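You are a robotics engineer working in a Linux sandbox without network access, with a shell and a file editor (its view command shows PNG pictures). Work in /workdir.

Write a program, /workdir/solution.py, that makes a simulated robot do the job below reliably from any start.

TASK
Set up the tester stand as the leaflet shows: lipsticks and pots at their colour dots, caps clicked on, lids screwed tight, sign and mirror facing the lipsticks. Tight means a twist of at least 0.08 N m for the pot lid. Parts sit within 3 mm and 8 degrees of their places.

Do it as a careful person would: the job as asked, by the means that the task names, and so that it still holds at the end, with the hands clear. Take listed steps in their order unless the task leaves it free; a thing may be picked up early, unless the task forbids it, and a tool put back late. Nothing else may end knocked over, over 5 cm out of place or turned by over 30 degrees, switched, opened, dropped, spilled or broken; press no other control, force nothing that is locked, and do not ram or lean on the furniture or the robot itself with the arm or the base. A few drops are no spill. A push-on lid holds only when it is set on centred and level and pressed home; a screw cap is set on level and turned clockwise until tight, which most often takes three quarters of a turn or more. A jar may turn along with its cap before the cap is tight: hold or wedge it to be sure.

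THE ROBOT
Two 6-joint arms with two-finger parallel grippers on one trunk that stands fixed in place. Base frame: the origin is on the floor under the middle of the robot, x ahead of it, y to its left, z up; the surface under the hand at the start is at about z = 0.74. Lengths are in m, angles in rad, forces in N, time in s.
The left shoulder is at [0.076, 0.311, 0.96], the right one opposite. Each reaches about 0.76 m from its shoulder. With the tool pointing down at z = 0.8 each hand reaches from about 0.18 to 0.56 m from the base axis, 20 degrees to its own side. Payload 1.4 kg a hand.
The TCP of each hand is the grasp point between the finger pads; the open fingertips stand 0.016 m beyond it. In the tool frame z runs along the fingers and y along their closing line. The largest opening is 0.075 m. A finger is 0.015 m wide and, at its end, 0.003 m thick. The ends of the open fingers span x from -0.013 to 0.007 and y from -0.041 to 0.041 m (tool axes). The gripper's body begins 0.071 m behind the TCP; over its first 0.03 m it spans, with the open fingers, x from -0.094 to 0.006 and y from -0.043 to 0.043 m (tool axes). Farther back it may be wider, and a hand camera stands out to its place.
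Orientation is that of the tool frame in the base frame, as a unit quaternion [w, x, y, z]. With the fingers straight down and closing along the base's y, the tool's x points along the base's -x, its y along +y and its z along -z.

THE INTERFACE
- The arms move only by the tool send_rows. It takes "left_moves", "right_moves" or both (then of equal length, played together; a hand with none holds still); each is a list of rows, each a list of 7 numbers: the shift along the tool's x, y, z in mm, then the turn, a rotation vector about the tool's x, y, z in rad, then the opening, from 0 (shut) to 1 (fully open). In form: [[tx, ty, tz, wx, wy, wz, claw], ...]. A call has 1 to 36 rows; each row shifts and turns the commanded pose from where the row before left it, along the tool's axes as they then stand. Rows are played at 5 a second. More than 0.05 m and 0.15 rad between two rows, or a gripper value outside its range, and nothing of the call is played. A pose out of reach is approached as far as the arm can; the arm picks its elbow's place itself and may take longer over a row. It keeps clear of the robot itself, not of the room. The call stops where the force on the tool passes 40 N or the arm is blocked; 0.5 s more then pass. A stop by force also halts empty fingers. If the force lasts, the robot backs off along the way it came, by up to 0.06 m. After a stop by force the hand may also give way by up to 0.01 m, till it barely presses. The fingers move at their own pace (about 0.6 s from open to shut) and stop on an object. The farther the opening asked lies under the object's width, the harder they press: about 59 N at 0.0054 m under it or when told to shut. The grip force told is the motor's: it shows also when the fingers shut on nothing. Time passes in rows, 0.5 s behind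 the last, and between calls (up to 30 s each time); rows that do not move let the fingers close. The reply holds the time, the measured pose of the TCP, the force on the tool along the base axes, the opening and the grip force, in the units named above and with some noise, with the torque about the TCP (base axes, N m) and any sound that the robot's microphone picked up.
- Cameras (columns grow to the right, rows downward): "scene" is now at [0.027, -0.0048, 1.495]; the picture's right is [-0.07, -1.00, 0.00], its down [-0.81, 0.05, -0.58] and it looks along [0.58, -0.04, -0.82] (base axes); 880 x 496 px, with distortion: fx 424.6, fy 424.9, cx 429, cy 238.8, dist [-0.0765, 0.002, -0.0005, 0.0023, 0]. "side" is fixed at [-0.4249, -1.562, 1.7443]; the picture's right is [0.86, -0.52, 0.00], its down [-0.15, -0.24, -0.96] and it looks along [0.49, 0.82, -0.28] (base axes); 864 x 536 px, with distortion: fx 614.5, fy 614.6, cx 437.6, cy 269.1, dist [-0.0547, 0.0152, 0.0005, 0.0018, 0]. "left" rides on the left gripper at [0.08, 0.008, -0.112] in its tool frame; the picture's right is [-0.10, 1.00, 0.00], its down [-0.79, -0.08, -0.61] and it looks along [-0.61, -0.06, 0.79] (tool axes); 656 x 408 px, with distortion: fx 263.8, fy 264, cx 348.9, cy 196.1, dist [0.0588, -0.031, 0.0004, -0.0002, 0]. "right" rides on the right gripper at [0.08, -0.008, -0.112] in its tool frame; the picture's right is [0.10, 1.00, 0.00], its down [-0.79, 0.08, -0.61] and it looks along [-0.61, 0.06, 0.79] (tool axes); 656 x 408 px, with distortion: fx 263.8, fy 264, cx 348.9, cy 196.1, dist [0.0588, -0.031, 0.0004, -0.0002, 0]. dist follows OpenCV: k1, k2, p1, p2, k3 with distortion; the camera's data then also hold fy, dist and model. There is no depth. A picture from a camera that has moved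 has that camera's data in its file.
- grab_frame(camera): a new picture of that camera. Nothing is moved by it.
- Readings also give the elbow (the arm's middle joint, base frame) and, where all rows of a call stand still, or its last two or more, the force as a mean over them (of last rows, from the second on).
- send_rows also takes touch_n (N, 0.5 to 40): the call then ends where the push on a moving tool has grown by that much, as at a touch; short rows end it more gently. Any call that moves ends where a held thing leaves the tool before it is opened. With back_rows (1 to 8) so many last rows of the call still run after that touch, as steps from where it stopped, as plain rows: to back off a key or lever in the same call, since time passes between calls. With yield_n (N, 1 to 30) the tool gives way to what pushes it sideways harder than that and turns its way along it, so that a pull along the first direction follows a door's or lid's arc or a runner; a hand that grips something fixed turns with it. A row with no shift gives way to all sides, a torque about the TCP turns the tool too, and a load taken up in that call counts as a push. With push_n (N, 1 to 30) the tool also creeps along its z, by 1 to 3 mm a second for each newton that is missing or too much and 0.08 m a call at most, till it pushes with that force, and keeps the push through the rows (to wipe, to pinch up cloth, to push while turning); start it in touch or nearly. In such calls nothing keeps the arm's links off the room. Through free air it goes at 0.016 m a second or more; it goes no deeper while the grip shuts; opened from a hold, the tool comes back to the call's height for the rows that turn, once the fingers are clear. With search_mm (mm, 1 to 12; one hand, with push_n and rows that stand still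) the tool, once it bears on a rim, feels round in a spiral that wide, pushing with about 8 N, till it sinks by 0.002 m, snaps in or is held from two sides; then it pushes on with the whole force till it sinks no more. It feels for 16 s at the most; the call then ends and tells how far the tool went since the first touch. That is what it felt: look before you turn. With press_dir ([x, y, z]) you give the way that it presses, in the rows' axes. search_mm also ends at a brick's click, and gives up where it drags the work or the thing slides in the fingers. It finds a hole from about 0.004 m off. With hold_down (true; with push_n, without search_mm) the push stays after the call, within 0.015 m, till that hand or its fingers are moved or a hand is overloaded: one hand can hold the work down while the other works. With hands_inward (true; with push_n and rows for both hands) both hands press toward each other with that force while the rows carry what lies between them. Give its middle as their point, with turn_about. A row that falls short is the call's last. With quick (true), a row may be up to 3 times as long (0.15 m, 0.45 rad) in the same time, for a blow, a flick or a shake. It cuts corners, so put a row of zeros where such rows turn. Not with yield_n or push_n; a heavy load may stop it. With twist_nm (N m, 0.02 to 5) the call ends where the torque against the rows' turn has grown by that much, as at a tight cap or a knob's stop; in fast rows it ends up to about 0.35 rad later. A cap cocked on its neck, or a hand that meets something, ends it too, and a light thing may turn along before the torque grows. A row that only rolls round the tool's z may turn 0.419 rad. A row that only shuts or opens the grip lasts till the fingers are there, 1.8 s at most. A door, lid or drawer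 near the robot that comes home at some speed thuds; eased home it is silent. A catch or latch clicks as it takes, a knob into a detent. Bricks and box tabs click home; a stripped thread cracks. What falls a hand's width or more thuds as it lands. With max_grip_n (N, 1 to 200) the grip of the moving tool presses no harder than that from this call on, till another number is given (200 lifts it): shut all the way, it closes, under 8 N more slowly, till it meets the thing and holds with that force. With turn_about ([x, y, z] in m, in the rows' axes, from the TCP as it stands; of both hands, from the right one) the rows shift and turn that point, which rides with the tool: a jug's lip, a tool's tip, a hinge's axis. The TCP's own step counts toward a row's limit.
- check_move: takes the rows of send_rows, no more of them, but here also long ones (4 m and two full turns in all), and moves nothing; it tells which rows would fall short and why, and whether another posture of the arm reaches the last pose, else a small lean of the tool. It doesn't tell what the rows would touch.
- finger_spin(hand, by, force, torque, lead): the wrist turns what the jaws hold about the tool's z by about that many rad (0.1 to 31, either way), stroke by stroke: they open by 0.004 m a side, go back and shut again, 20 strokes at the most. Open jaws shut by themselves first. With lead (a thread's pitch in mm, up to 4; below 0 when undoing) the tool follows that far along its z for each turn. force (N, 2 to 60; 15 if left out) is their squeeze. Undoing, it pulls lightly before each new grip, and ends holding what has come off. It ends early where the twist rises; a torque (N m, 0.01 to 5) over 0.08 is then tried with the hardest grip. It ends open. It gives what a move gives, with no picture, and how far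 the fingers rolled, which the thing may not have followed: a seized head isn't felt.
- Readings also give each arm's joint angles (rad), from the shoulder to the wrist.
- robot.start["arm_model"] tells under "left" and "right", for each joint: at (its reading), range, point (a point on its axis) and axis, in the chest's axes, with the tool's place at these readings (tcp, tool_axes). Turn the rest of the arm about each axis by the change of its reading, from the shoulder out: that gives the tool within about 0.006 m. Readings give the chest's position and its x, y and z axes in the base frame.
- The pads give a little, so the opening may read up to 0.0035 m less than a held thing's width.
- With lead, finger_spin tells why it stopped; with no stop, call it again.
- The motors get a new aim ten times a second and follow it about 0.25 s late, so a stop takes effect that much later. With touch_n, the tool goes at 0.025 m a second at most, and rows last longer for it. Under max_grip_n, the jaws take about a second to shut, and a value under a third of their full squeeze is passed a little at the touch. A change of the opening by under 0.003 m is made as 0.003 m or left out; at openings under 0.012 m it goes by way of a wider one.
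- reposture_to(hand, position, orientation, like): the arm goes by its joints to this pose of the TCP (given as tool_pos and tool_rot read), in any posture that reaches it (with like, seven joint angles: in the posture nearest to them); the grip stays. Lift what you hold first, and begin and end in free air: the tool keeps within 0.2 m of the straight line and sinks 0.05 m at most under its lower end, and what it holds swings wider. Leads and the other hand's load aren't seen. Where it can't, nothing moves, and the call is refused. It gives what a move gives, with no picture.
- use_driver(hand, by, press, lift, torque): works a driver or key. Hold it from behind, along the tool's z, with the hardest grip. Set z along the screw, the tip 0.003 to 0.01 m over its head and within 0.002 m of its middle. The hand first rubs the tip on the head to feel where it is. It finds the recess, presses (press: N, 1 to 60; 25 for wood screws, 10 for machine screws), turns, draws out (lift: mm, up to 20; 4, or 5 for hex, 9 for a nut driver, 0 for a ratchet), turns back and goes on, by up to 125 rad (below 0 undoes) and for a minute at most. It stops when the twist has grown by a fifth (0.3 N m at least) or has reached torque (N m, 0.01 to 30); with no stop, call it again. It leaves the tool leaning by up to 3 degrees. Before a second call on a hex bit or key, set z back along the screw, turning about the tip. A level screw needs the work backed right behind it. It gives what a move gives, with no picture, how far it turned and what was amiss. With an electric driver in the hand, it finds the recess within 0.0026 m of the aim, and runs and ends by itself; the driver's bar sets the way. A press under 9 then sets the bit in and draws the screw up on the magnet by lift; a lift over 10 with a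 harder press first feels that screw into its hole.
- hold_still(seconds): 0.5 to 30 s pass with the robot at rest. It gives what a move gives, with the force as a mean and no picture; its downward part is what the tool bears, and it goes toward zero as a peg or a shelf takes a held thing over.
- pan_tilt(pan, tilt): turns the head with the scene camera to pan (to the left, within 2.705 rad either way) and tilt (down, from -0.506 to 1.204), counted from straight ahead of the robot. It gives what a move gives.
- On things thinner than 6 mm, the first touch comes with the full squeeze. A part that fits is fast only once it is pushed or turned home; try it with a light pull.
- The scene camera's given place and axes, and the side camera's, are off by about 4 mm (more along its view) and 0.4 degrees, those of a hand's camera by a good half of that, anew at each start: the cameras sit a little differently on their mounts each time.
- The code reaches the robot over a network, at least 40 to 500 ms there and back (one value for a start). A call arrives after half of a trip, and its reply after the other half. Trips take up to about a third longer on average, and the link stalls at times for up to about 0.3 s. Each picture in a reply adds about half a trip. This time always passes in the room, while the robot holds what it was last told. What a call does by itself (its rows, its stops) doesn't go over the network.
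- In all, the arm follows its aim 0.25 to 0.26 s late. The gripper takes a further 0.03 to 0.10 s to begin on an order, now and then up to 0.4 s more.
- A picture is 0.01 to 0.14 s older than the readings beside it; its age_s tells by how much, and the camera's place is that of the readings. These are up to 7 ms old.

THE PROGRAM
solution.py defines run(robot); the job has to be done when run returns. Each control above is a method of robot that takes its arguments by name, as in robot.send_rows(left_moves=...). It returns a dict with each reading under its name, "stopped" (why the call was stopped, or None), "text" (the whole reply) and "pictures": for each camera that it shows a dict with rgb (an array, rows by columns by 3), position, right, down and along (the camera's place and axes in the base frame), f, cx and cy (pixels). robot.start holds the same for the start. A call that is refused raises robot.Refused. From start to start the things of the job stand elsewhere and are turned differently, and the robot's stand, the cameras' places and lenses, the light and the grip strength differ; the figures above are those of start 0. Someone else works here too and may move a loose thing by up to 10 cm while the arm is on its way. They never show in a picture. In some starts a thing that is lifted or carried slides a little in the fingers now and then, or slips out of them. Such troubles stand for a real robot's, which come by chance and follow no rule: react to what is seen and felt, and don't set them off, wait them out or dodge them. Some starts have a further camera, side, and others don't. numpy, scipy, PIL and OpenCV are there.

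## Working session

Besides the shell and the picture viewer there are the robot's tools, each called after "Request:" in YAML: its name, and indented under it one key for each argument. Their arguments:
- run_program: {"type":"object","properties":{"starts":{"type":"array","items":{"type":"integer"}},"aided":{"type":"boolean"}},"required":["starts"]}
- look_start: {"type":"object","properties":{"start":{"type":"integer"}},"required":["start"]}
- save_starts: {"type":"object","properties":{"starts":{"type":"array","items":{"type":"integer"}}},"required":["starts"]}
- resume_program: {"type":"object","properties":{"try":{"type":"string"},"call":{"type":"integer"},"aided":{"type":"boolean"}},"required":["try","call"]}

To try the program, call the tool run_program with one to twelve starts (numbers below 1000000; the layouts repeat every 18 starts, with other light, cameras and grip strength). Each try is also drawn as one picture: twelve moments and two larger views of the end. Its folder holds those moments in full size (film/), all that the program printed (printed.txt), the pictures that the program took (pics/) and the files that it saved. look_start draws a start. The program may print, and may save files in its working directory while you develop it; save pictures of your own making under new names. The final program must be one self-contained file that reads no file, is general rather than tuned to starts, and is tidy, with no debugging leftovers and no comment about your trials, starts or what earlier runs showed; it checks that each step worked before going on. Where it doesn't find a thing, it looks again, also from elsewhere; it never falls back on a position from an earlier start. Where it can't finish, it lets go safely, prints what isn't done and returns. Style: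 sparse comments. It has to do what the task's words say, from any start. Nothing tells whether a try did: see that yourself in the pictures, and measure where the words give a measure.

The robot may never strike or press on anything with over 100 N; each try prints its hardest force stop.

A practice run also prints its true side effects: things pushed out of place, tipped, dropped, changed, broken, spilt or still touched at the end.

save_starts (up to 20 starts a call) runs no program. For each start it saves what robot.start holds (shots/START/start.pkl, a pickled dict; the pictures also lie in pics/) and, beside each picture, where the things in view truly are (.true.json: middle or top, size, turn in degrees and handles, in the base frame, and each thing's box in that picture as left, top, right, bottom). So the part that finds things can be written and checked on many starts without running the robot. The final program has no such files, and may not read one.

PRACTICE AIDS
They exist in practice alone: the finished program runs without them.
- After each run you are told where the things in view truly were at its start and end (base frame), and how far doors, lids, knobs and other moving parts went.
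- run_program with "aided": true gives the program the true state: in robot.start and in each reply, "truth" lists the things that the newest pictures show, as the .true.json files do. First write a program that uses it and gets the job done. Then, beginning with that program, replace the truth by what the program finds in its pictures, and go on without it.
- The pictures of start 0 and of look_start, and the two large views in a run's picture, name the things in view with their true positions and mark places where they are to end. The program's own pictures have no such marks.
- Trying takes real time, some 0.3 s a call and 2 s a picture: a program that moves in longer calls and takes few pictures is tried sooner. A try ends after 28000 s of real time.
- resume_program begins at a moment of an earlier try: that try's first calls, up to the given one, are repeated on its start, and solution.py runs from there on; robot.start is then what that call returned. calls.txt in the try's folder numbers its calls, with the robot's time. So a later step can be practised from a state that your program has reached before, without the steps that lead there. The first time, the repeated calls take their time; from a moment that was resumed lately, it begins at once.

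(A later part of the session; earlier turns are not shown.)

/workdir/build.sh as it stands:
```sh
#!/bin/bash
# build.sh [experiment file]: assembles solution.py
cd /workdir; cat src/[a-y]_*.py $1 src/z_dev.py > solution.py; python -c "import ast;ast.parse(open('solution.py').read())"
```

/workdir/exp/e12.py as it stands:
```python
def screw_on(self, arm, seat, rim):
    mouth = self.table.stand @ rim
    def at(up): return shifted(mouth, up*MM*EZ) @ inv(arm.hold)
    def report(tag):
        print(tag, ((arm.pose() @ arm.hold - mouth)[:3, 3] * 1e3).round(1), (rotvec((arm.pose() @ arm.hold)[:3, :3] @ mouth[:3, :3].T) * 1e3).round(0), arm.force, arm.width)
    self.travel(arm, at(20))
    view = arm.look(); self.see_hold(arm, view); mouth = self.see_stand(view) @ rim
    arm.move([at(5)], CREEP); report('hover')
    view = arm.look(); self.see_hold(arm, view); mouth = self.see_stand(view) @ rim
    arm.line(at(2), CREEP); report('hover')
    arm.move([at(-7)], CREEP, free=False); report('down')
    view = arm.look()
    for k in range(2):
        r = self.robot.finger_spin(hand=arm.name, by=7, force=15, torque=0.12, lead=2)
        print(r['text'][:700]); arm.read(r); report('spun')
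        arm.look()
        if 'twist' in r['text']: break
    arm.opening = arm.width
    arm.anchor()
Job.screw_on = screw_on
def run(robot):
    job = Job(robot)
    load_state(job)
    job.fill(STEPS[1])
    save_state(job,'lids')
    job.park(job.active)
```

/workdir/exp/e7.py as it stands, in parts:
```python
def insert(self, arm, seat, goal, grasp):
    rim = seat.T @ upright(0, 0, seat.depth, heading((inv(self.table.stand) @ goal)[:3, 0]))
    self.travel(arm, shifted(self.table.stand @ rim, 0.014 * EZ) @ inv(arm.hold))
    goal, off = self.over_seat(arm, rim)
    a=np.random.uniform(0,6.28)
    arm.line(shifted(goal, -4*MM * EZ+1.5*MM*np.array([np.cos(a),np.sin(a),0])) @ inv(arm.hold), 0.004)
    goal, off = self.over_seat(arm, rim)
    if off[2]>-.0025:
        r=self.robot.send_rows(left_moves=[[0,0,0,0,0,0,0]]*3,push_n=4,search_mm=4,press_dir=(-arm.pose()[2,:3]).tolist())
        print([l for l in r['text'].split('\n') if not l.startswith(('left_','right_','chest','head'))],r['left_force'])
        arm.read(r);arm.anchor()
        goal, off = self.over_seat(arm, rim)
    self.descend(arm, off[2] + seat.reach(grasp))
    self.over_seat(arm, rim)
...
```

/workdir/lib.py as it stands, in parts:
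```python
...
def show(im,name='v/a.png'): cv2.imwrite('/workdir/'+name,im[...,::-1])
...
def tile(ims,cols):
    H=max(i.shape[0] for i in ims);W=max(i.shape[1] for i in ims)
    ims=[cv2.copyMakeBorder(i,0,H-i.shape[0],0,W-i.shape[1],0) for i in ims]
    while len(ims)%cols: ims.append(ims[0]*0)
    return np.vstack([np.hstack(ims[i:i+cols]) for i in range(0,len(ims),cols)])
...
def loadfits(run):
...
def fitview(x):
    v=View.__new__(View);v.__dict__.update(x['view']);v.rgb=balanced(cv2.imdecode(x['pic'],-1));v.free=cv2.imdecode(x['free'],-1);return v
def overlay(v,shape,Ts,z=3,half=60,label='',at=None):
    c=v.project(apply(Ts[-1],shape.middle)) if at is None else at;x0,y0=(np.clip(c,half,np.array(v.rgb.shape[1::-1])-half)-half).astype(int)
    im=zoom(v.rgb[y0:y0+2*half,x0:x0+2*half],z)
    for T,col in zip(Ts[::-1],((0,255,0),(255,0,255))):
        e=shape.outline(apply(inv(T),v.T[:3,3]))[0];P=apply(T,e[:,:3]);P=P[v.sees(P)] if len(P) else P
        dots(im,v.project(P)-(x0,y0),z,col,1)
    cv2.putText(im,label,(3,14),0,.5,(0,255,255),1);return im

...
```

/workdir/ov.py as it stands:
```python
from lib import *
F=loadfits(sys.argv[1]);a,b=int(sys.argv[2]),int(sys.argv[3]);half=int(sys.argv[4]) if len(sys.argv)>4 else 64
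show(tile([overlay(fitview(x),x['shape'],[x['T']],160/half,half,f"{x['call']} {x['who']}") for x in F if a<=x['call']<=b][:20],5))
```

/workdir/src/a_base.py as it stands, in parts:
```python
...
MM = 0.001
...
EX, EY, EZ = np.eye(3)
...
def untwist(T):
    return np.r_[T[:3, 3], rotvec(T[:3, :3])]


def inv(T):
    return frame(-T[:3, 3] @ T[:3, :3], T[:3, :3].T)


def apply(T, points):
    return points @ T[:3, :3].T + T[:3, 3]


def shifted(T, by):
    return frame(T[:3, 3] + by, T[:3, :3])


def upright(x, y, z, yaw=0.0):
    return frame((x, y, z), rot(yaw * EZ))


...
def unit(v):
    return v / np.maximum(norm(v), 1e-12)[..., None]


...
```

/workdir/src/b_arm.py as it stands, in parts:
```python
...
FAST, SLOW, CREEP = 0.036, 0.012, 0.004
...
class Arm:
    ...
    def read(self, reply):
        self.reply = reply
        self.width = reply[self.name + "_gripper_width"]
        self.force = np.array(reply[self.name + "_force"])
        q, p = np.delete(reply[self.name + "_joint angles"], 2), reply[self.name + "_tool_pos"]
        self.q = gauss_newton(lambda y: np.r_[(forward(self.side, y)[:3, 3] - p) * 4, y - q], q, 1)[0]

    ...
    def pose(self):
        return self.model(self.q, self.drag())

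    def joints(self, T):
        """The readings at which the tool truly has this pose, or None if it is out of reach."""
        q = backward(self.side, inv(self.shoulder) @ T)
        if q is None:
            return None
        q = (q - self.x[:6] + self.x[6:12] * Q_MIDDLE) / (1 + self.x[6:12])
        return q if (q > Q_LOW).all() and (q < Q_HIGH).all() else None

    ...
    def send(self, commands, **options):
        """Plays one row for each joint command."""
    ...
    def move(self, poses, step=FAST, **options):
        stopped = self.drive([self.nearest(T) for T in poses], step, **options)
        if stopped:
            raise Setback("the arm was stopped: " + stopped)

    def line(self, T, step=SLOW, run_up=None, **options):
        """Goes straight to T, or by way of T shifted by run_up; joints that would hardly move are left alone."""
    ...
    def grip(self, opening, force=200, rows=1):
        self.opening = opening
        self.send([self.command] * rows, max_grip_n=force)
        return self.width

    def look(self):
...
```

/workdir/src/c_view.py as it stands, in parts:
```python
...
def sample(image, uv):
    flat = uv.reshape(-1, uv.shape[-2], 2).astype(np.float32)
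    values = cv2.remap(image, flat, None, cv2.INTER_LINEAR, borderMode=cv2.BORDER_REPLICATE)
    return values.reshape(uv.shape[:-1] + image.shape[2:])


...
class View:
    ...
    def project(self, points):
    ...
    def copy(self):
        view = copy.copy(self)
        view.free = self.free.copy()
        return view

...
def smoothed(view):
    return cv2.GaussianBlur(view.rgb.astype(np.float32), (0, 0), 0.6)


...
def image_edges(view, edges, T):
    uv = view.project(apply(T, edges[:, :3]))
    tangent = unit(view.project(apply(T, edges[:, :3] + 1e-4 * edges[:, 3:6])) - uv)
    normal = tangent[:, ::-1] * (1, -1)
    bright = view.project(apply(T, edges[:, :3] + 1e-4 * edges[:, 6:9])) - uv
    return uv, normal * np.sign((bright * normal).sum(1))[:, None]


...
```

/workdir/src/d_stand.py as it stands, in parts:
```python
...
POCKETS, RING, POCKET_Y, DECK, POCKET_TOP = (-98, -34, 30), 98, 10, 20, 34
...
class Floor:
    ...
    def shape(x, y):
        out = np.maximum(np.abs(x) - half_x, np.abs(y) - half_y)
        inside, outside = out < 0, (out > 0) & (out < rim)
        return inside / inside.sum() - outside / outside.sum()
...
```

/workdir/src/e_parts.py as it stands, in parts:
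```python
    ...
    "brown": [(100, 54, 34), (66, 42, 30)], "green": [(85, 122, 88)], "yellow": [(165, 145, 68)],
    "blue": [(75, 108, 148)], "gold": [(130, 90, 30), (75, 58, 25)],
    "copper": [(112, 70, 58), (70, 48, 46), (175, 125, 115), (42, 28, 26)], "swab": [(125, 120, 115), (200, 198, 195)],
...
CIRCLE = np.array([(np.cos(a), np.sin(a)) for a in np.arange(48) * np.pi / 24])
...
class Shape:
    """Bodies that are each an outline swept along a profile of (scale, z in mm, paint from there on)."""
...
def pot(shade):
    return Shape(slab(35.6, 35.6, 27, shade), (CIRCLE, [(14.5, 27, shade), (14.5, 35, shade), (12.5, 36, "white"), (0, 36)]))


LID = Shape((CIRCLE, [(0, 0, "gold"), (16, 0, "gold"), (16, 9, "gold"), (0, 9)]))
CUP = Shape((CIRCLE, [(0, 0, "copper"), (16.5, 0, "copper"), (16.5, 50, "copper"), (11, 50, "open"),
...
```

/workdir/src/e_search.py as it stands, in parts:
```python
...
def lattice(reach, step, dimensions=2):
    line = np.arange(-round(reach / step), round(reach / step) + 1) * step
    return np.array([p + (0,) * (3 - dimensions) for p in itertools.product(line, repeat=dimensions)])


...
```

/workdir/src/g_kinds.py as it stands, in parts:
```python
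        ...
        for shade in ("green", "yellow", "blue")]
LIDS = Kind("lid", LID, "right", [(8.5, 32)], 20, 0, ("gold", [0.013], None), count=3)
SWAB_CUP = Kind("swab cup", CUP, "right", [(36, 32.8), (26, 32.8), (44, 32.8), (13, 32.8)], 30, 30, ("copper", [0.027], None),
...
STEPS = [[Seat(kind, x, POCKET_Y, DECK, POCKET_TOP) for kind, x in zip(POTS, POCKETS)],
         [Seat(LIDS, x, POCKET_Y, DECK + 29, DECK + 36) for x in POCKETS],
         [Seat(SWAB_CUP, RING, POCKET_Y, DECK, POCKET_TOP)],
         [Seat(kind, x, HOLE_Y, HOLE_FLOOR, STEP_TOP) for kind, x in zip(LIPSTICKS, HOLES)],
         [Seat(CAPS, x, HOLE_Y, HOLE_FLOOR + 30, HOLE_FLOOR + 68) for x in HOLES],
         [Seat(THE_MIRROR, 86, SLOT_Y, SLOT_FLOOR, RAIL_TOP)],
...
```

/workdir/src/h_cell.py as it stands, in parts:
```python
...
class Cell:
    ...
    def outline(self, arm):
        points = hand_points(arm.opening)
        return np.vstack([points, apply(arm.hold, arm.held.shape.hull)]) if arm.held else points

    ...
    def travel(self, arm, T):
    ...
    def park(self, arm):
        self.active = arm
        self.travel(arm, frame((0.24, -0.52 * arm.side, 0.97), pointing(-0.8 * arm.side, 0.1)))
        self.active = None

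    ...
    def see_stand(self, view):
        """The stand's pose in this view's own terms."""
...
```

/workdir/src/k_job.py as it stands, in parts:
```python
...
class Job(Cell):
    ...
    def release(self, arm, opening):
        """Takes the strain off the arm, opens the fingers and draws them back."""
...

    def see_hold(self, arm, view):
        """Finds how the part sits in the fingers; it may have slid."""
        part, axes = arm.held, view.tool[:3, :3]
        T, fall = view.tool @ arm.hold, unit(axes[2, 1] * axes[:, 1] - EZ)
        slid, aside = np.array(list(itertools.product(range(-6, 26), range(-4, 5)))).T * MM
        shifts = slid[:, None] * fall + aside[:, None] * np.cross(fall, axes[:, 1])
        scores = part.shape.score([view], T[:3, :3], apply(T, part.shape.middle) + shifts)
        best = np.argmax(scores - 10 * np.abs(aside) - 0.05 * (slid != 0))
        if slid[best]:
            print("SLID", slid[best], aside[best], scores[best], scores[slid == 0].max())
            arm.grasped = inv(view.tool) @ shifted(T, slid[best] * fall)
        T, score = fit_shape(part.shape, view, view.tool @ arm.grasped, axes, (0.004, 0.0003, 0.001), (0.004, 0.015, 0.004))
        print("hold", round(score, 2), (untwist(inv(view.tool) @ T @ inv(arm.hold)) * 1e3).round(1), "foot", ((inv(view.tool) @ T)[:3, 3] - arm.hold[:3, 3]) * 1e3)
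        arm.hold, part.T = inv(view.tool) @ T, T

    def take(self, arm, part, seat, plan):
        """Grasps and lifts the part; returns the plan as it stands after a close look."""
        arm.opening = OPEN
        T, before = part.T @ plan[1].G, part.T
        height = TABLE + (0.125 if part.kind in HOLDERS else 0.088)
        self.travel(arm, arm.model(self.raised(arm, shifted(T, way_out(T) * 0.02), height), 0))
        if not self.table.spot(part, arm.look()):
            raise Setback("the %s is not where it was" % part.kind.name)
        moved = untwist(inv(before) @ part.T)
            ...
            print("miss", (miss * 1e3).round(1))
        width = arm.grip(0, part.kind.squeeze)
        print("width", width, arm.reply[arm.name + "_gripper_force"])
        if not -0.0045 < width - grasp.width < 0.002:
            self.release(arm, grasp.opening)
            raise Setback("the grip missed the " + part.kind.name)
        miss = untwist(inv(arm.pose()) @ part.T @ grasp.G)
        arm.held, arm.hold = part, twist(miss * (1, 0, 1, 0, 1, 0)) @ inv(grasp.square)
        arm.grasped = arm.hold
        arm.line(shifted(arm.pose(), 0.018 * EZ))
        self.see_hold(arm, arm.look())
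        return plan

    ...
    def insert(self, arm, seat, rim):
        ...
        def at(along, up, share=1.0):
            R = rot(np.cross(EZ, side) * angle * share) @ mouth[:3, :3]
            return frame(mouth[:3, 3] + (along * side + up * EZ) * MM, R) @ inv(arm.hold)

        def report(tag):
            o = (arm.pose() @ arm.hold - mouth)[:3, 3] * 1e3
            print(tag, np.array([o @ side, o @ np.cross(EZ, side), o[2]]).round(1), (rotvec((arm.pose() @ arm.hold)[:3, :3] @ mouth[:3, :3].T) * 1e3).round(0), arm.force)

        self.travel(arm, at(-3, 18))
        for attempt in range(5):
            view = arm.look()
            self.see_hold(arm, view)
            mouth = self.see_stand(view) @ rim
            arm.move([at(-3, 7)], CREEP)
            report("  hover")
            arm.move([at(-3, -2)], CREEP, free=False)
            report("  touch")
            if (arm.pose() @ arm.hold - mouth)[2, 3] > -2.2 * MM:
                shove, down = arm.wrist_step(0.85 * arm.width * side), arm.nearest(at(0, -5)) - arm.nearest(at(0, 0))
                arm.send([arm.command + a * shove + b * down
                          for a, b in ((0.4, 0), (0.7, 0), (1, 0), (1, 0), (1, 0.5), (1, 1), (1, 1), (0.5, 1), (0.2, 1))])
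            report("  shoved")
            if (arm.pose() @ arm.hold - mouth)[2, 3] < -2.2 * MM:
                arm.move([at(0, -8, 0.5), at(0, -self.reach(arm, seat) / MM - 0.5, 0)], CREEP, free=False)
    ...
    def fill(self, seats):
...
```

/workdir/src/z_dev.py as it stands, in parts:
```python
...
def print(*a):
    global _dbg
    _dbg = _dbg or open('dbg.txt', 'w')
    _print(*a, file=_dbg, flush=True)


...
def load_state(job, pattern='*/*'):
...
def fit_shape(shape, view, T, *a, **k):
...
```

View /workdir/v/a.png

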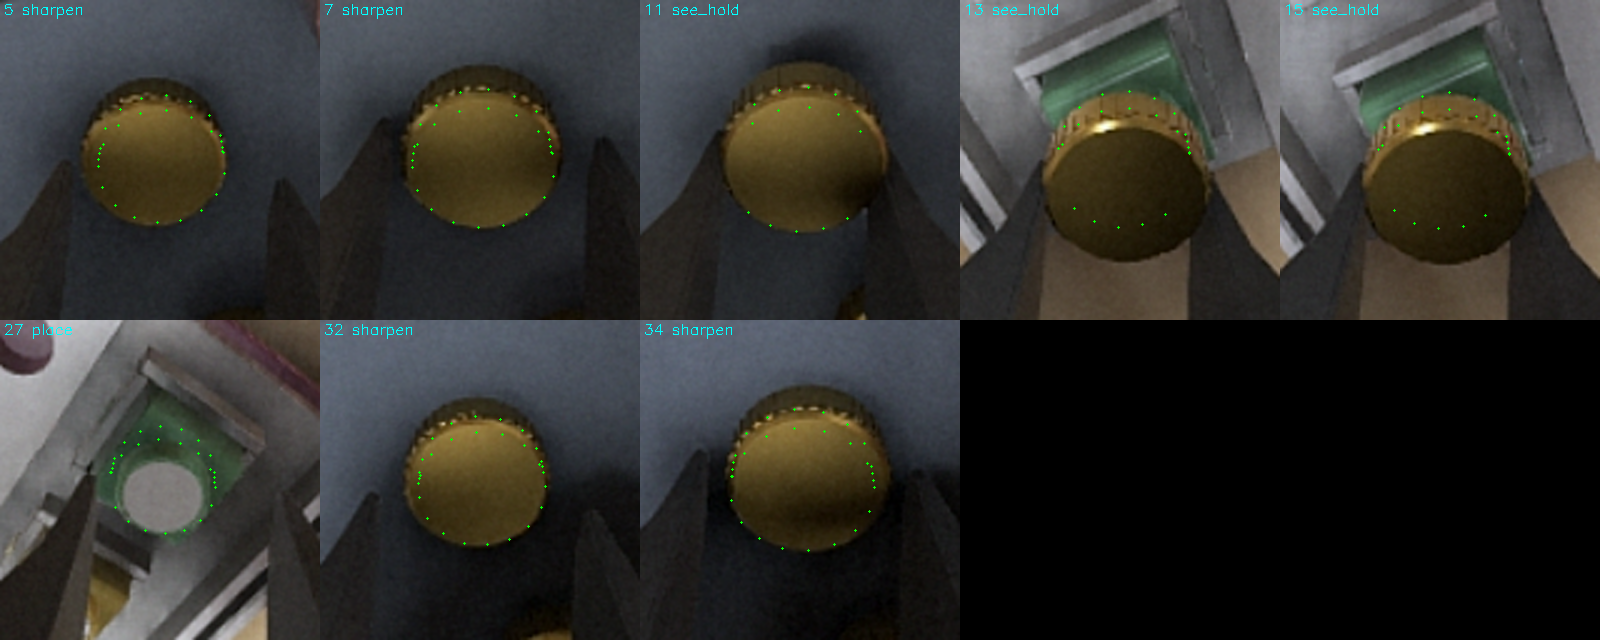

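```bash
cd /workdir; sed -n 1,4p lib.py; sed -n 83,110p lib.py; cat > t20.py <<'E'
from lib import *
from scipy.optimize import minimize
F=[x for x in loadfits('026') if x['call'] in (5,7,32,34,11)]
ims=[]
for x in F:
    v=fitview(x);T=x['T'].copy()
    sm=smoothed(v)
    def mk(r,h): return Shape((CIRCLE, [(0, 0, "gold"), (r, 0, "gold"), (r, h-1, "gold"),(r-1,h,"gold"), (0, h)]))
    best=None
    for r in (16.5,17,17.5,18):
      for h in (9,10,11,12,13,14,15):
        sh=mk(r,h)
        e,p=sh.outline(apply(inv(T),v.T[:3,3]));e=e[p>=0]
        uv,n=image_edges(v,e,T)
        c=lattice(.005,.00025)
        U=v.project(apply(T,e[:,:3])[None]+c[:,None])
        a,b=sample(sm,U+n*.8),sample(sm,U-n*.8)
        w=lambda a:(a[...,0]-a[...,2])/(a[...,0]+a[...,2]+20)
        s=((w(a)-w(b))*sample(v.free,U)).mean(1)
        if best is None or s.max()>best[0]: best=(s.max(),r,h,shifted(T,c[s.argmax()]),sh)
    print(x['call'],best[:3],best[3][:3,3])
    ims.append(overlay(v,best[4],[best[3]],3.5,45))
show(tile(ims,5))
E
python t20.py
```

```text
import glob,pickle,time,sys,os,json
for _f in sorted(glob.glob('/workdir/src/[a-y]_*.py')): exec(compile(open(_f).read(),_f,'exec'))
np.set_printoptions(precision=4,suppress=True,linewidth=170)
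def show(im,name='v/a.png'): cv2.imwrite('/workdir/'+name,im[...,::-1])
def loadfits(run):
    d=glob.glob(f'/workdir/runs/{run}*')[0];log=pickle.load(open(d+'/log.pkl','rb'));out=[]
    with open(d+'/fits.pkl','rb') as f:
        while True:
            try: x=pickle.load(f)
            except EOFError: break
            i=x['call']
            while not(log[i][0]=='grab_frame'): i-=1
            x['pic']=list(log[i][2]['pictures'].values())[0]['rgb'];x['shape']=[k for k in KINDS+[HOOPS] if k.name==x['name']][0].shape;out.append(x)
    return out
def fitview(x):
    v=View.__new__(View);v.__dict__.update(x['view']);v.rgb=balanced(cv2.imdecode(x['pic'],-1));v.free=cv2.imdecode(x['free'],-1);return v
def overlay(v,shape,Ts,z=3,half=60,label='',at=None):
    c=v.project(apply(Ts[-1],shape.middle)) if at is None else at;x0,y0=(np.clip(c,half,np.array(v.rgb.shape[1::-1])-half)-half).astype(int)
    im=zoom(v.rgb[y0:y0+2*half,x0:x0+2*half],z)
    for T,col in zip(Ts[::-1],((0,255,0),(255,0,255))):
        e=shape.outline(apply(inv(T),v.T[:3,3]))[0];P=apply(T,e[:,:3]);P=P[v.sees(P)] if len(P) else P
        dots(im,v.project(P)-(x0,y0),z,col,1)
    cv2.putText(im,label,(3,14),0,.5,(0,255,255),1);return im

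def stateof(run):
    l=open(glob.glob(f'/workdir/runs/{run}*/dbg.txt')[0]).readline().split()
    return l[1] if l[0]=='LOADED' else None
5 (np.float32(0.1723213), 18, 12) [ 0.5833 -0.296   0.7461]
7 (np.float32(0.15836382), 17.5, 13) [ 0.584  -0.2954  0.7461]
11 (np.float32(0.085617214), 17.5, 14) [ 0.5837 -0.2951  0.7631]
32 (np.float32(0.20094597), 18, 13) [ 0.5921 -0.3752  0.7461]
34 (np.float32(0.18066756), 17.5, 14) [ 0.5927 -0.375   0.7461]
```

View /workdir/v/a.png

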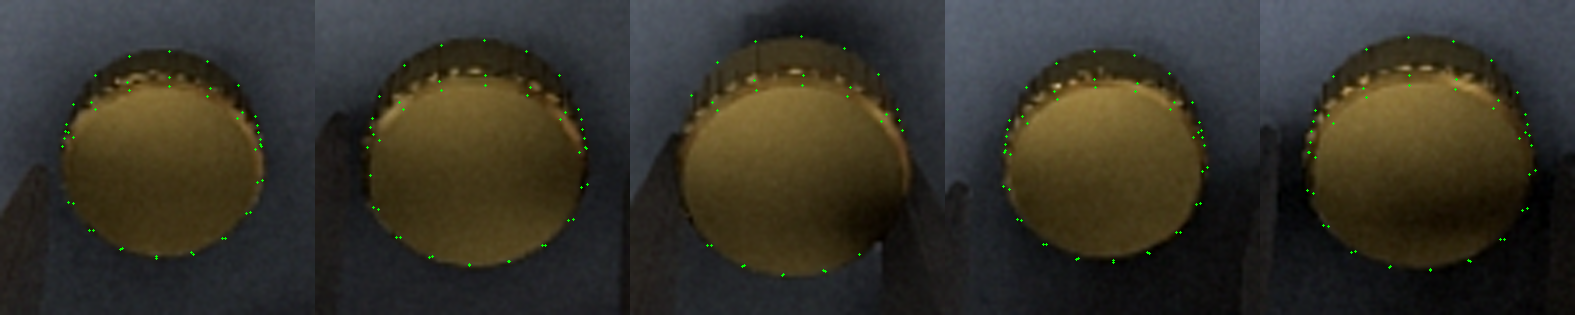

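```bash
cd /workdir; cat > t21.py <<'E'
from lib import *
F=loadfits('025')
F=[x for x in F if 'pot' in x['name'] or 'cup' in x['name']]
print([(x['call'],x['who']) for x in F])
sel=[F[i] for i in (0,1,2,3,6,7,8,9,12,14,15,16)]+[x for x in F if 'cup' in x['name']][1:4]
show(tile([overlay(fitview(x),x['shape'],[x['T']],2.6,62,f"{x['call']} {x['who']}") for x in sel],5))
E
python t21.py
```

```text
[(5, 'sharpen'), (7, 'sharpen'), (11, 'see_hold'), (13, 'see_hold'), (18, 'see_hold'), (23, 'see_hold'), (31, 'place'), (37, 'sharpen'), (39, 'sharpen'), (42, 'see_hold'), (44, 'see_hold'), (49, 'see_hold'), (57, 'place'), (63, 'sharpen'), (65, 'sharpen'), (68, 'see_hold'), (70, 'see_hold'), (78, 'place'), (84, 'sharpen'), (86, 'sharpen'), (90, 'see_hold'), (92, 'see_hold'), (100, 'place')]
```

View /workdir/v/a.png

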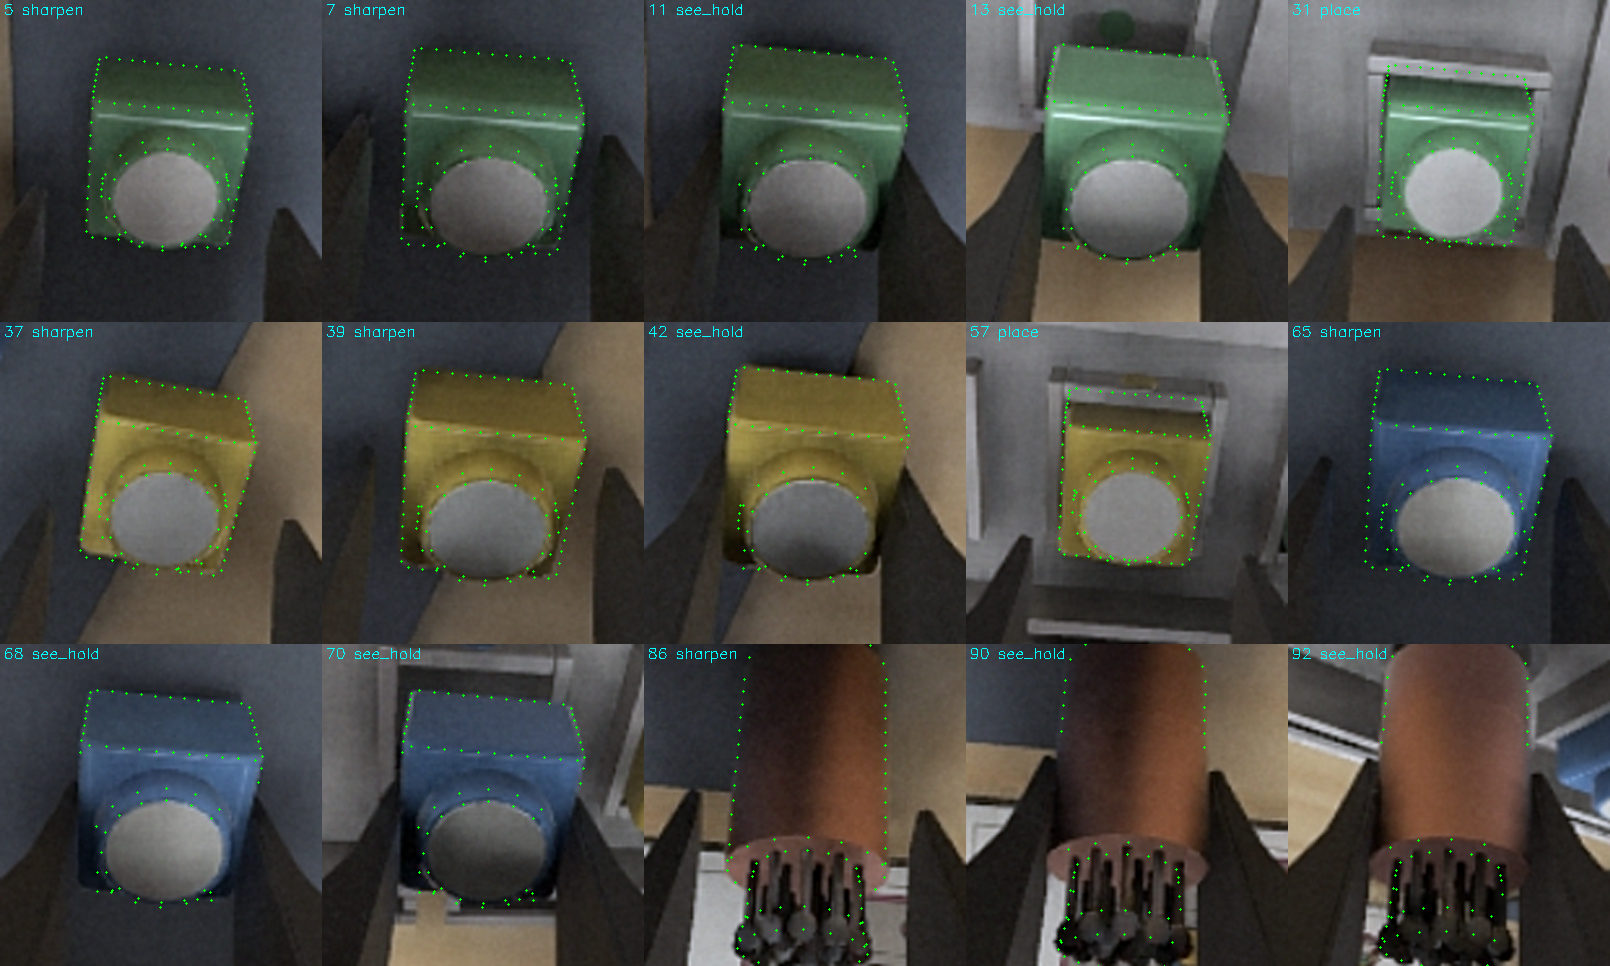

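```bash
cd /workdir; cat > t21.py <<'E'
from lib import *
F=loadfits('025')
sel=[x for x in F if 'cup' in x['name']]
show(tile([overlay(fitview(x),x['shape'],[x['T']],1.7,95,f"{x['call']} {x['who']}") for x in sel],5))
E
python t21.py
```

```text
(no output)
```

View /workdir/v/a.png

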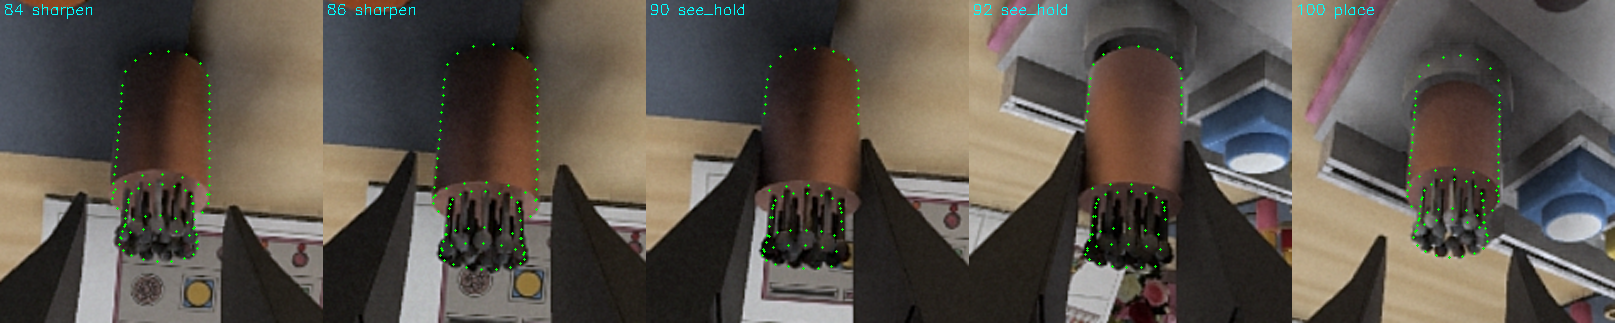

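```bash
cd /workdir; python - <<'E'
s=open('src/e_parts.py').read()
s=s.replace('LID = Shape((CIRCLE, [(0, 0, "gold"), (16, 0, "gold"), (16, 9, "gold"), (0, 9)]))','LID = Shape((CIRCLE, [(0, 0, "gold"), (17.4, 0, "gold"), (17.3, 12, "gold"), (15.8, 13.4, "gold"), (0, 13.4)]))')
s=s.replace('[(14.5, 27, shade), (14.5, 35, shade), (12.5, 36, "white"), (0, 36)]','[(14.8, 27, shade), (13.6, 34.6, shade), (12.4, 35.6, "white"), (0, 35.6)]')
s=s.replace('"gold": [(130, 90, 30), (75, 58, 25)]','"gold": [(130, 90, 30), (75, 58, 25)]')
open('src/e_parts.py','w').write(s)
s=open('src/g_kinds.py').read()
s=s.replace('[(8.5, 32)], 20, 0, ("gold", [0.013], None)','[(10, 34.6)], 20, 0, ("gold", [0.016], None)')
s=s.replace("DECK + 29, DECK + 36","DECK + 27.5, DECK + 35.6")
open('src/g_kinds.py','w').write(s)
s=open('src/k_job.py').read()
a=s.index("    def see_hold(self");b=s.index("    def take(self")
s=s[:a]+'''    def see_hold(self, arm):
        """Looks how the part sits in the fingers, in which it may have slid; returns the view."""
        part, view = arm.held, arm.look()
        fall = unit(view.tool[2, :3] * (-1, 0, -1))
        slid, aside = np.array(list(itertools.product(range(-6, 26), range(-4, 5)))).T * MM
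        middles = apply(arm.hold, part.shape.middle) + slid[:, None] * fall + aside[:, None] * np.cross(fall, EY)
        now, before = (part.shape.score([v], (v.tool @ arm.hold)[:3, :3], apply(v.tool, middles)) - 10 * np.abs(aside)
                       for v in (view, arm.last_seen or view))
        best = now.argmax()
        if slid[best] and now[best] - now[slid == 0].max() > 0.04 + max(before[best] - before[slid == 0].max(), -0.02):
            print("SLID", slid[best], aside[best], now[best], now[slid == 0].max(), before[best], before[slid == 0].max())
            arm.grasped = shifted(arm.hold, slid[best] * fall)
        T, score = fit_shape(part.shape, view, view.tool @ arm.grasped, view.tool[:3, :3] @ arm.level,
                             (0.004, 0.0003, 0.001), (0.004, 0.015, 0.004))
        print("hold", round(score, 2), (untwist(inv(view.tool) @ T @ inv(arm.hold)) * 1e3).round(1), "foot", ((inv(view.tool) @ T)[:3, 3] - arm.hold[:3, 3]) * 1e3)
        arm.hold, arm.last_seen, part.T = inv(view.tool) @ T, view, T
        return view

'''+s[b:]
s=s.replace('''        arm.grasped = arm.hold
        arm.line(shifted(arm.pose(), 0.018 * EZ))
        self.see_hold(arm, arm.look())
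''','''        up = unit(arm.pose()[2, :3] * (1, 0, 1))
        arm.grasped, arm.level, arm.last_seen = arm.hold, np.c_[np.cross(EY, up), EY, up], None
        self.see_hold(arm)
        arm.line(shifted(arm.pose(), 0.018 * EZ))
''')
s=s.replace('''        self.see_hold(arm, arm.look())
''','''        self.see_hold(arm)
''')
s=s.replace('''            view = arm.look()
            self.see_hold(arm, view)
            mouth = self.see_stand(view) @ rim
''','''            mouth = self.see_stand(self.see_hold(arm)) @ rim
''')
s=s.replace('''        for attempt in range(5):
            mouth''','''        for short in (3.5, 3.5, 5.5, 2, 4.5, 3):
            mouth''')
s=s.replace("arm.move([at(-3, 7)], CREEP)","arm.move([at(-short, 7)], CREEP)").replace("arm.move([at(-3, -2)], CREEP, free=False)","arm.move([at(-short, -2)], CREEP, free=False)")
open('src/k_job.py','w').write(s)
s=open('exp/e12.py').read()
s=s.replace("view = arm.look(); self.see_hold(arm, view); mouth = self.see_stand(view) @ rim","mouth = self.see_stand(self.see_hold(arm)) @ rim")
s=s.replace("print(r['text'][:700])","print([l for l in r['text'].split('\\n') if not l.startswith(('left','right','chest','head'))],r['right_wrist_torque'])")
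s=s.replace("if 'twist' in r['text']: break","if r['stopped']: break")
open('exp/e12.py','w').write(s)
E
./build.sh exp/e12.py
```

```text
(no output)
```

Request:
resume_program:
  try: "025_start6"
  call: 157

```text
start 6: the program ran to its end; ended at 498 s after 96 calls; force stops 0; side effects: none; picture: runs/027_start6/film.png
truly, at the start (base frame, m): tester stand middle [0.526, -0.065, 0.76], turned 165.0 degrees; tester lipstick middle [0.53, 0.165, 0.78], turned -90.0 degrees; tester lipstick middle [0.3, 0.301, 0.774], turned -157.0 degrees; tester lipstick middle [0.489, 0.083, 0.78], turned -69.0 degrees; tester lipstick middle [0.537, 0.248, 0.78], turned -138.0 degrees; tester lipstick middle [0.449, 0.229, 0.78], turned 110.0 degrees; cream pot middle [0.475, -0.44, 0.764], turned -90.0 degrees; cream pot middle [0.485, -0.265, 0.764], turned 15.0 degrees; cream pot middle [0.479, -0.333, 0.764], turned 154.0 degrees; swab cup middle [0.629, -0.266, 0.78], turned 87.0 degrees; tester sign middle [0.655, 0.19, 0.796], turned -90.0 degrees; tester mirror middle [0.655, -0.415, 0.796], turned -90.0 degrees; lipstick cap middle [0.572, 0.294, 0.756], turned -79.0 degrees; lipstick cap middle [0.607, 0.224, 0.756], turned -103.0 degrees; lipstick cap middle [0.569, 0.154, 0.756], turned 124.0 degrees; lipstick cap middle [0.613, 0.103, 0.756], turned 96.0 degrees
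truly, at the end (base frame, m): tester stand middle [0.336, -0.06, 0.76], turned -92.0 degrees; tester lipstick middle [0.53, 0.165, 0.78], turned -90.0 degrees; tester lipstick middle [0.3, 0.301, 0.774], turned -157.0 degrees; tester lipstick middle [0.489, 0.083, 0.78], turned -69.0 degrees; tester lipstick middle [0.537, 0.248, 0.78], turned -138.0 degrees; tester lipstick middle [0.449, 0.229, 0.78], turned 110.0 degrees; cream pot middle [0.35, 0.032, 0.789], turned 10.0 degrees; cream pot middle [0.346, -0.027, 0.778], turned -2.0 degrees; cream pot middle [0.343, -0.09, 0.778], turned 176.0 degrees; swab cup middle [0.629, -0.266, 0.78], turned 87.0 degrees; tester sign middle [0.655, 0.19, 0.796], turned -90.0 degrees; tester mirror middle [0.655, -0.415, 0.796], turned -90.0 degrees; lipstick cap middle [0.572, 0.294, 0.756], turned -79.0 degrees; lipstick cap middle [0.607, 0.224, 0.756], turned -103.0 degrees; lipstick cap middle [0.569, 0.154, 0.756], turned 124.0 degrees; lipstick cap middle [0.613, 0.103, 0.756], turned 96.0 degrees
```

```bash
cd /workdir; grep -v "^stand\|^sharpen\|^spot" runs/027*/dbg.txt | cut -c1-430; python ov.py 027 0 99 64
```

```text
LOADED /workdir/runs/025_start6/pots.state 0.026135489491050594
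===== lid call 0 269.3
take lid 0.5 True lean 0.0 skew 0.0 0.049 0.01
miss [ 0.4 -0.6 -0.   4.2 -0.4 -3.8]
width 0.0335 18.0
hold 0.5 [ 0.2  0.  -0.1 -0.  -0.6 -0. ] foot [ 0.2317  0.0003 -0.1116]
hold 0.51 [ 0.1 -0.   0.1  0.   0.4  0. ] foot [ 0.0951 -0.0194  0.0999]
hover [-0.2 -2.6  5.1] [-5.  7. -6.] [-1.8 -2.7  2. ] 0.0335
hold 0.46 [-0.   0.  -0.  -0.   0.1 -0. ] foot [-0.0071  0.0381 -0.0042]
hover [ 0.7 -0.9  2.4] [ -0.   0. -11.] [1.7 0.  4.4] 0.0335
down [ 0.3 -0.7  2. ] [ 0.  2. -5.] [3.6 2.7 7.2] 0.0335
STOPPED 19 the arm has no room for the strokes
['clock: 327.9', 'fingers rolled: 1.972', 'strokes: 5', 'stopped: the arm has no room for the strokes'] [0.03, -0.04, 0.11]
spun [  1.5   2.8 -12. ] [  -56.   -13. -2011.] [2.2 1.6 1. ] 0.0493
seated 0.19 [    0.      0.      1.4     0.      0.  -1745.3]
===== lid call 25 332.5
take lid 0.66 True lean 0.0 skew 0.0 0.049 0.01
miss [ 0.5 -0.6  3.3  4.4  1.5 -6.4]
miss [-0.9 -2.9 -0.9  9.7 -4.2 -4.6]
width 0.0341 16.2
hold 0.46 [ 0.3 -0.   0.   0.  -0.1  0. ] foot [ 0.3279 -0.0161  0.0153]
hold 0.43 [ 0.4  0.  -0.  -0.   0.1 -0. ] foot [ 0.4311  0.0325 -0.0095]
hover [1.4 0.1 6.3] [ 5. -8. -8.] [-0.3 -0.4  1.6] 0.0338
hold 0.37 [-0.3 -0.   0.   0.  -0.1  0. ] foot [-0.3164 -0.0066  0.0023]
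hover [1.3 0.2 2.3] [ 2. -4. -5.] [-0.4 -0.9  0.9] 0.0338
down [ 0.8 -0.3 -1.5] [ 1.  1. -6.] [-0.1  0.3  4.7] 0.0338
STOPPED 46 the grip shut on nothing
['clock: 400.1', 'fingers rolled: 0.07', 'strokes: 1', 'stopped: the grip shut on nothing'] [-0.03, 0.03, -0.01]
spun [ 3.   3.7 14.2] [  1.   8. -64.] [1.  1.  0.5] 0.0
seated 0.5 [   -0.      0.      5.3    -0.4     0.1 -1745.3]
===== lid call 52 404.8
take lid 1.93 False lean -10.0 skew 0.0 0.049 0.01
miss [ 2.6  1.5  1.6 -4.   0.8 -1. ]
miss [ 0.9  1.  -0.2 -5.8 -0.2 -3.2]
width 0.0335 16.6
hold 0.29 [ 1.  -0.   0.2  0.   0.1  0. ] foot [ 1.0492 -0.007   0.2152]
hold 0.51 [ 0.2 -0.   0.1  0.  -0.   0. ] foot [ 0.2098 -0.0214  0.0756]
down [ 3.3 -1.6 -0.3 -9.2 -7.5  2.4]
===== lid call 70 431.7
take lid 0.03 True lean 0.0 skew 0.0 0.049 0.01
miss [ 0.   0.3 -1.3 -2.3 -3.7 -4.6]
width 0.0338 16.2
hold 0.37 [-0.6 -0.  -0.1  0.  -0.1  0. ] foot [-0.6393 -0.0075 -0.0714]
hold 0.48 [ 0.2 -0.   0.1  0.   0.1  0. ] foot [ 0.168  -0.0087  0.0652]
hover [1.4 1.5 4.1] [ 4. -5. -5.] [ 0.4 -0.6  1.7] 0.0338
hold 0.41 [ 0.2 -0.   0.1  0.   0.2  0. ] foot [ 0.1765 -0.0024  0.0502]
hover [-0.4 -0.8  1.5] [ 1. -2.  3.] [ 1.2 -0.4  1.5] 0.0338
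down [-0.1  0.1 -2.3] [ 1.  0. -1.] [0.4 0.7 5.6] 0.0338
STOPPED 89 the arm has no room for the strokes
['clock: 489.2', 'fingers rolled: 1.833', 'strokes: 5', 'stopped: the arm has no room for the strokes'] [-0.03, -0.02, 0.1]
spun [ 1.6  0.3 -5.4] [  -33.    26. -1785.] [ 3.7  1.4 -1.1] 0.0341
seated 0.44 [  0.    0.1   4.   -0.3  -0.5 349.1]
STATE lids call 252 493.8
cpu 6 calls 97
```

View /workdir/v/a.png

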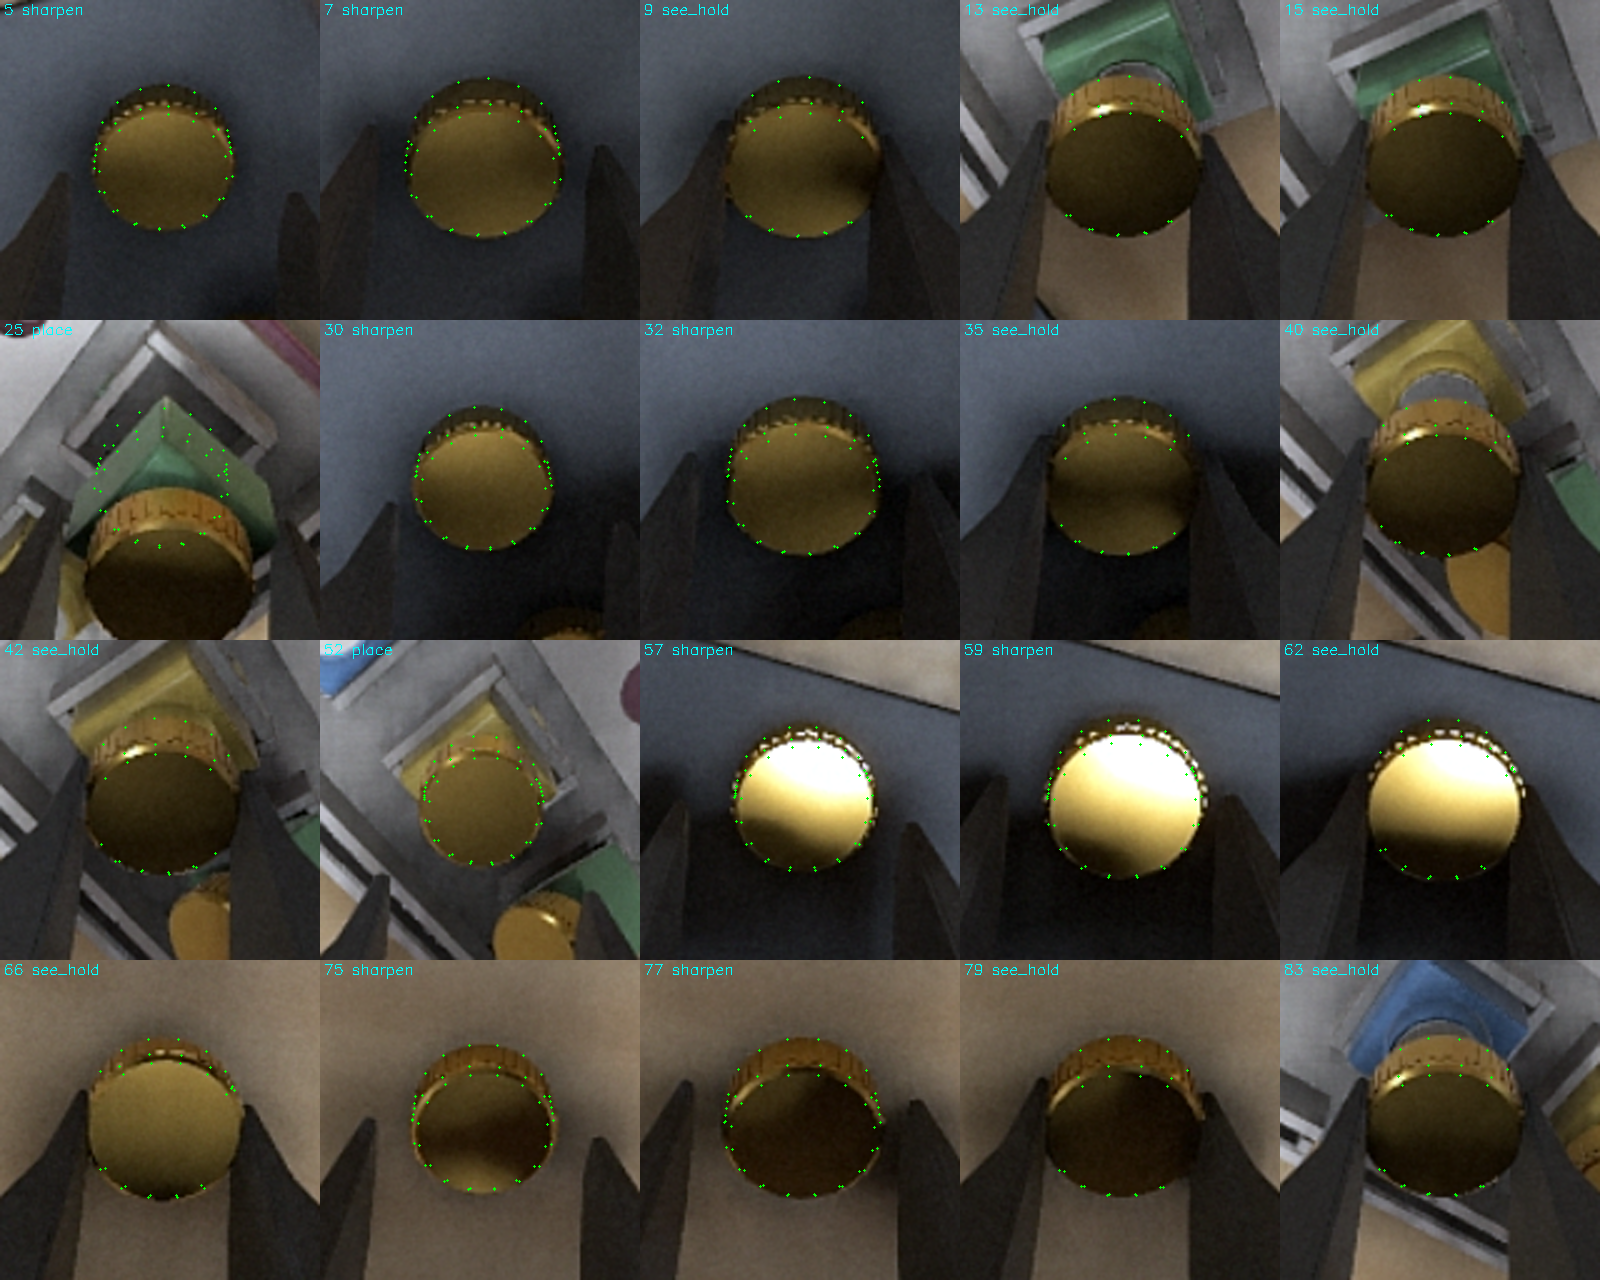

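```bash
cd /workdir; cat > exp/e12.py <<'E'
def screw_on(self, arm, seat, rim):
    spins=[a for a in np.arange(-7,7,0.05) if (q:=arm.joints(self.table.stand@rim@upright(0,0,0,a)@inv(arm.hold))) is not None and -1.9<q[5]<-1.8]
    rim=rim@upright(0,0,0,spins[0])
    mouth = self.table.stand @ rim
    def at(up,turn=0): return shifted(mouth, up*MM*EZ) @ upright(0,0,0,-turn) @ inv(arm.hold)
    def report(tag):
        print(tag, ((arm.pose() @ arm.hold - mouth)[:3, 3] * 1e3).round(1), (np.cross(EZ,(arm.pose() @ arm.hold)[:3, 2]) * 1e3).round(0)[:2], 'F',arm.force, arm.width,'q6',arm.q[5].round(3),'lag',((arm.command-arm.q)[5]*1e3).round(),'tz',arm.reply['right_wrist_torque'][2])
    self.travel(arm, at(20))
    mouth = self.see_stand(self.see_hold(arm)) @ rim
    arm.move([at(5)], CREEP); report('hover')
    mouth = self.see_stand(self.see_hold(arm)) @ rim
    arm.line(at(2), CREEP); report('hover')
    arm.move([at(-7)], CREEP, free=False); report('down')
    z=-7
    for stroke in range(3):
        step=0.4 if stroke==0 else 0.15
        for t in np.arange(step,3.7,step):
            z-=step*0.4
            arm.move([at(z,t-step/2),at(z,t)],SLOW,free=False);report('turn %.2f'%t)
            if (arm.command-arm.q)[5]>0.06: break
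        else:
            arm.held.T=arm.pose()@arm.hold;part=arm.held
            self.release(arm,0.05)
            arm.move([at(20,a) for a in np.linspace(t,0,10)])
            v=arm.look();mouth=self.see_stand(v)@rim
            T,found=fit_shape(LID,v,part.T,np.eye(3),(0.001,0.001,0.01),(0.01,0.01,0.01));print('lid',found,(T-mouth)[:3,3]*1e3)
            z=(T-mouth)[2,3]*1e3
            arm.line(at(z+8));arm.line(at(z));report('regrip');arm.grip(0,12);arm.held=part;report('gripped');z-=2
            continue
        break
    arm.send([arm.command]*3);report('still')
Job.screw_on = screw_on
def run(robot):
    job = Job(robot)
    load_state(job)
    job.fill(STEPS[1][:2])
    job.park(job.active)
E
./build.sh exp/e12.py
```

```text
(no output)
```

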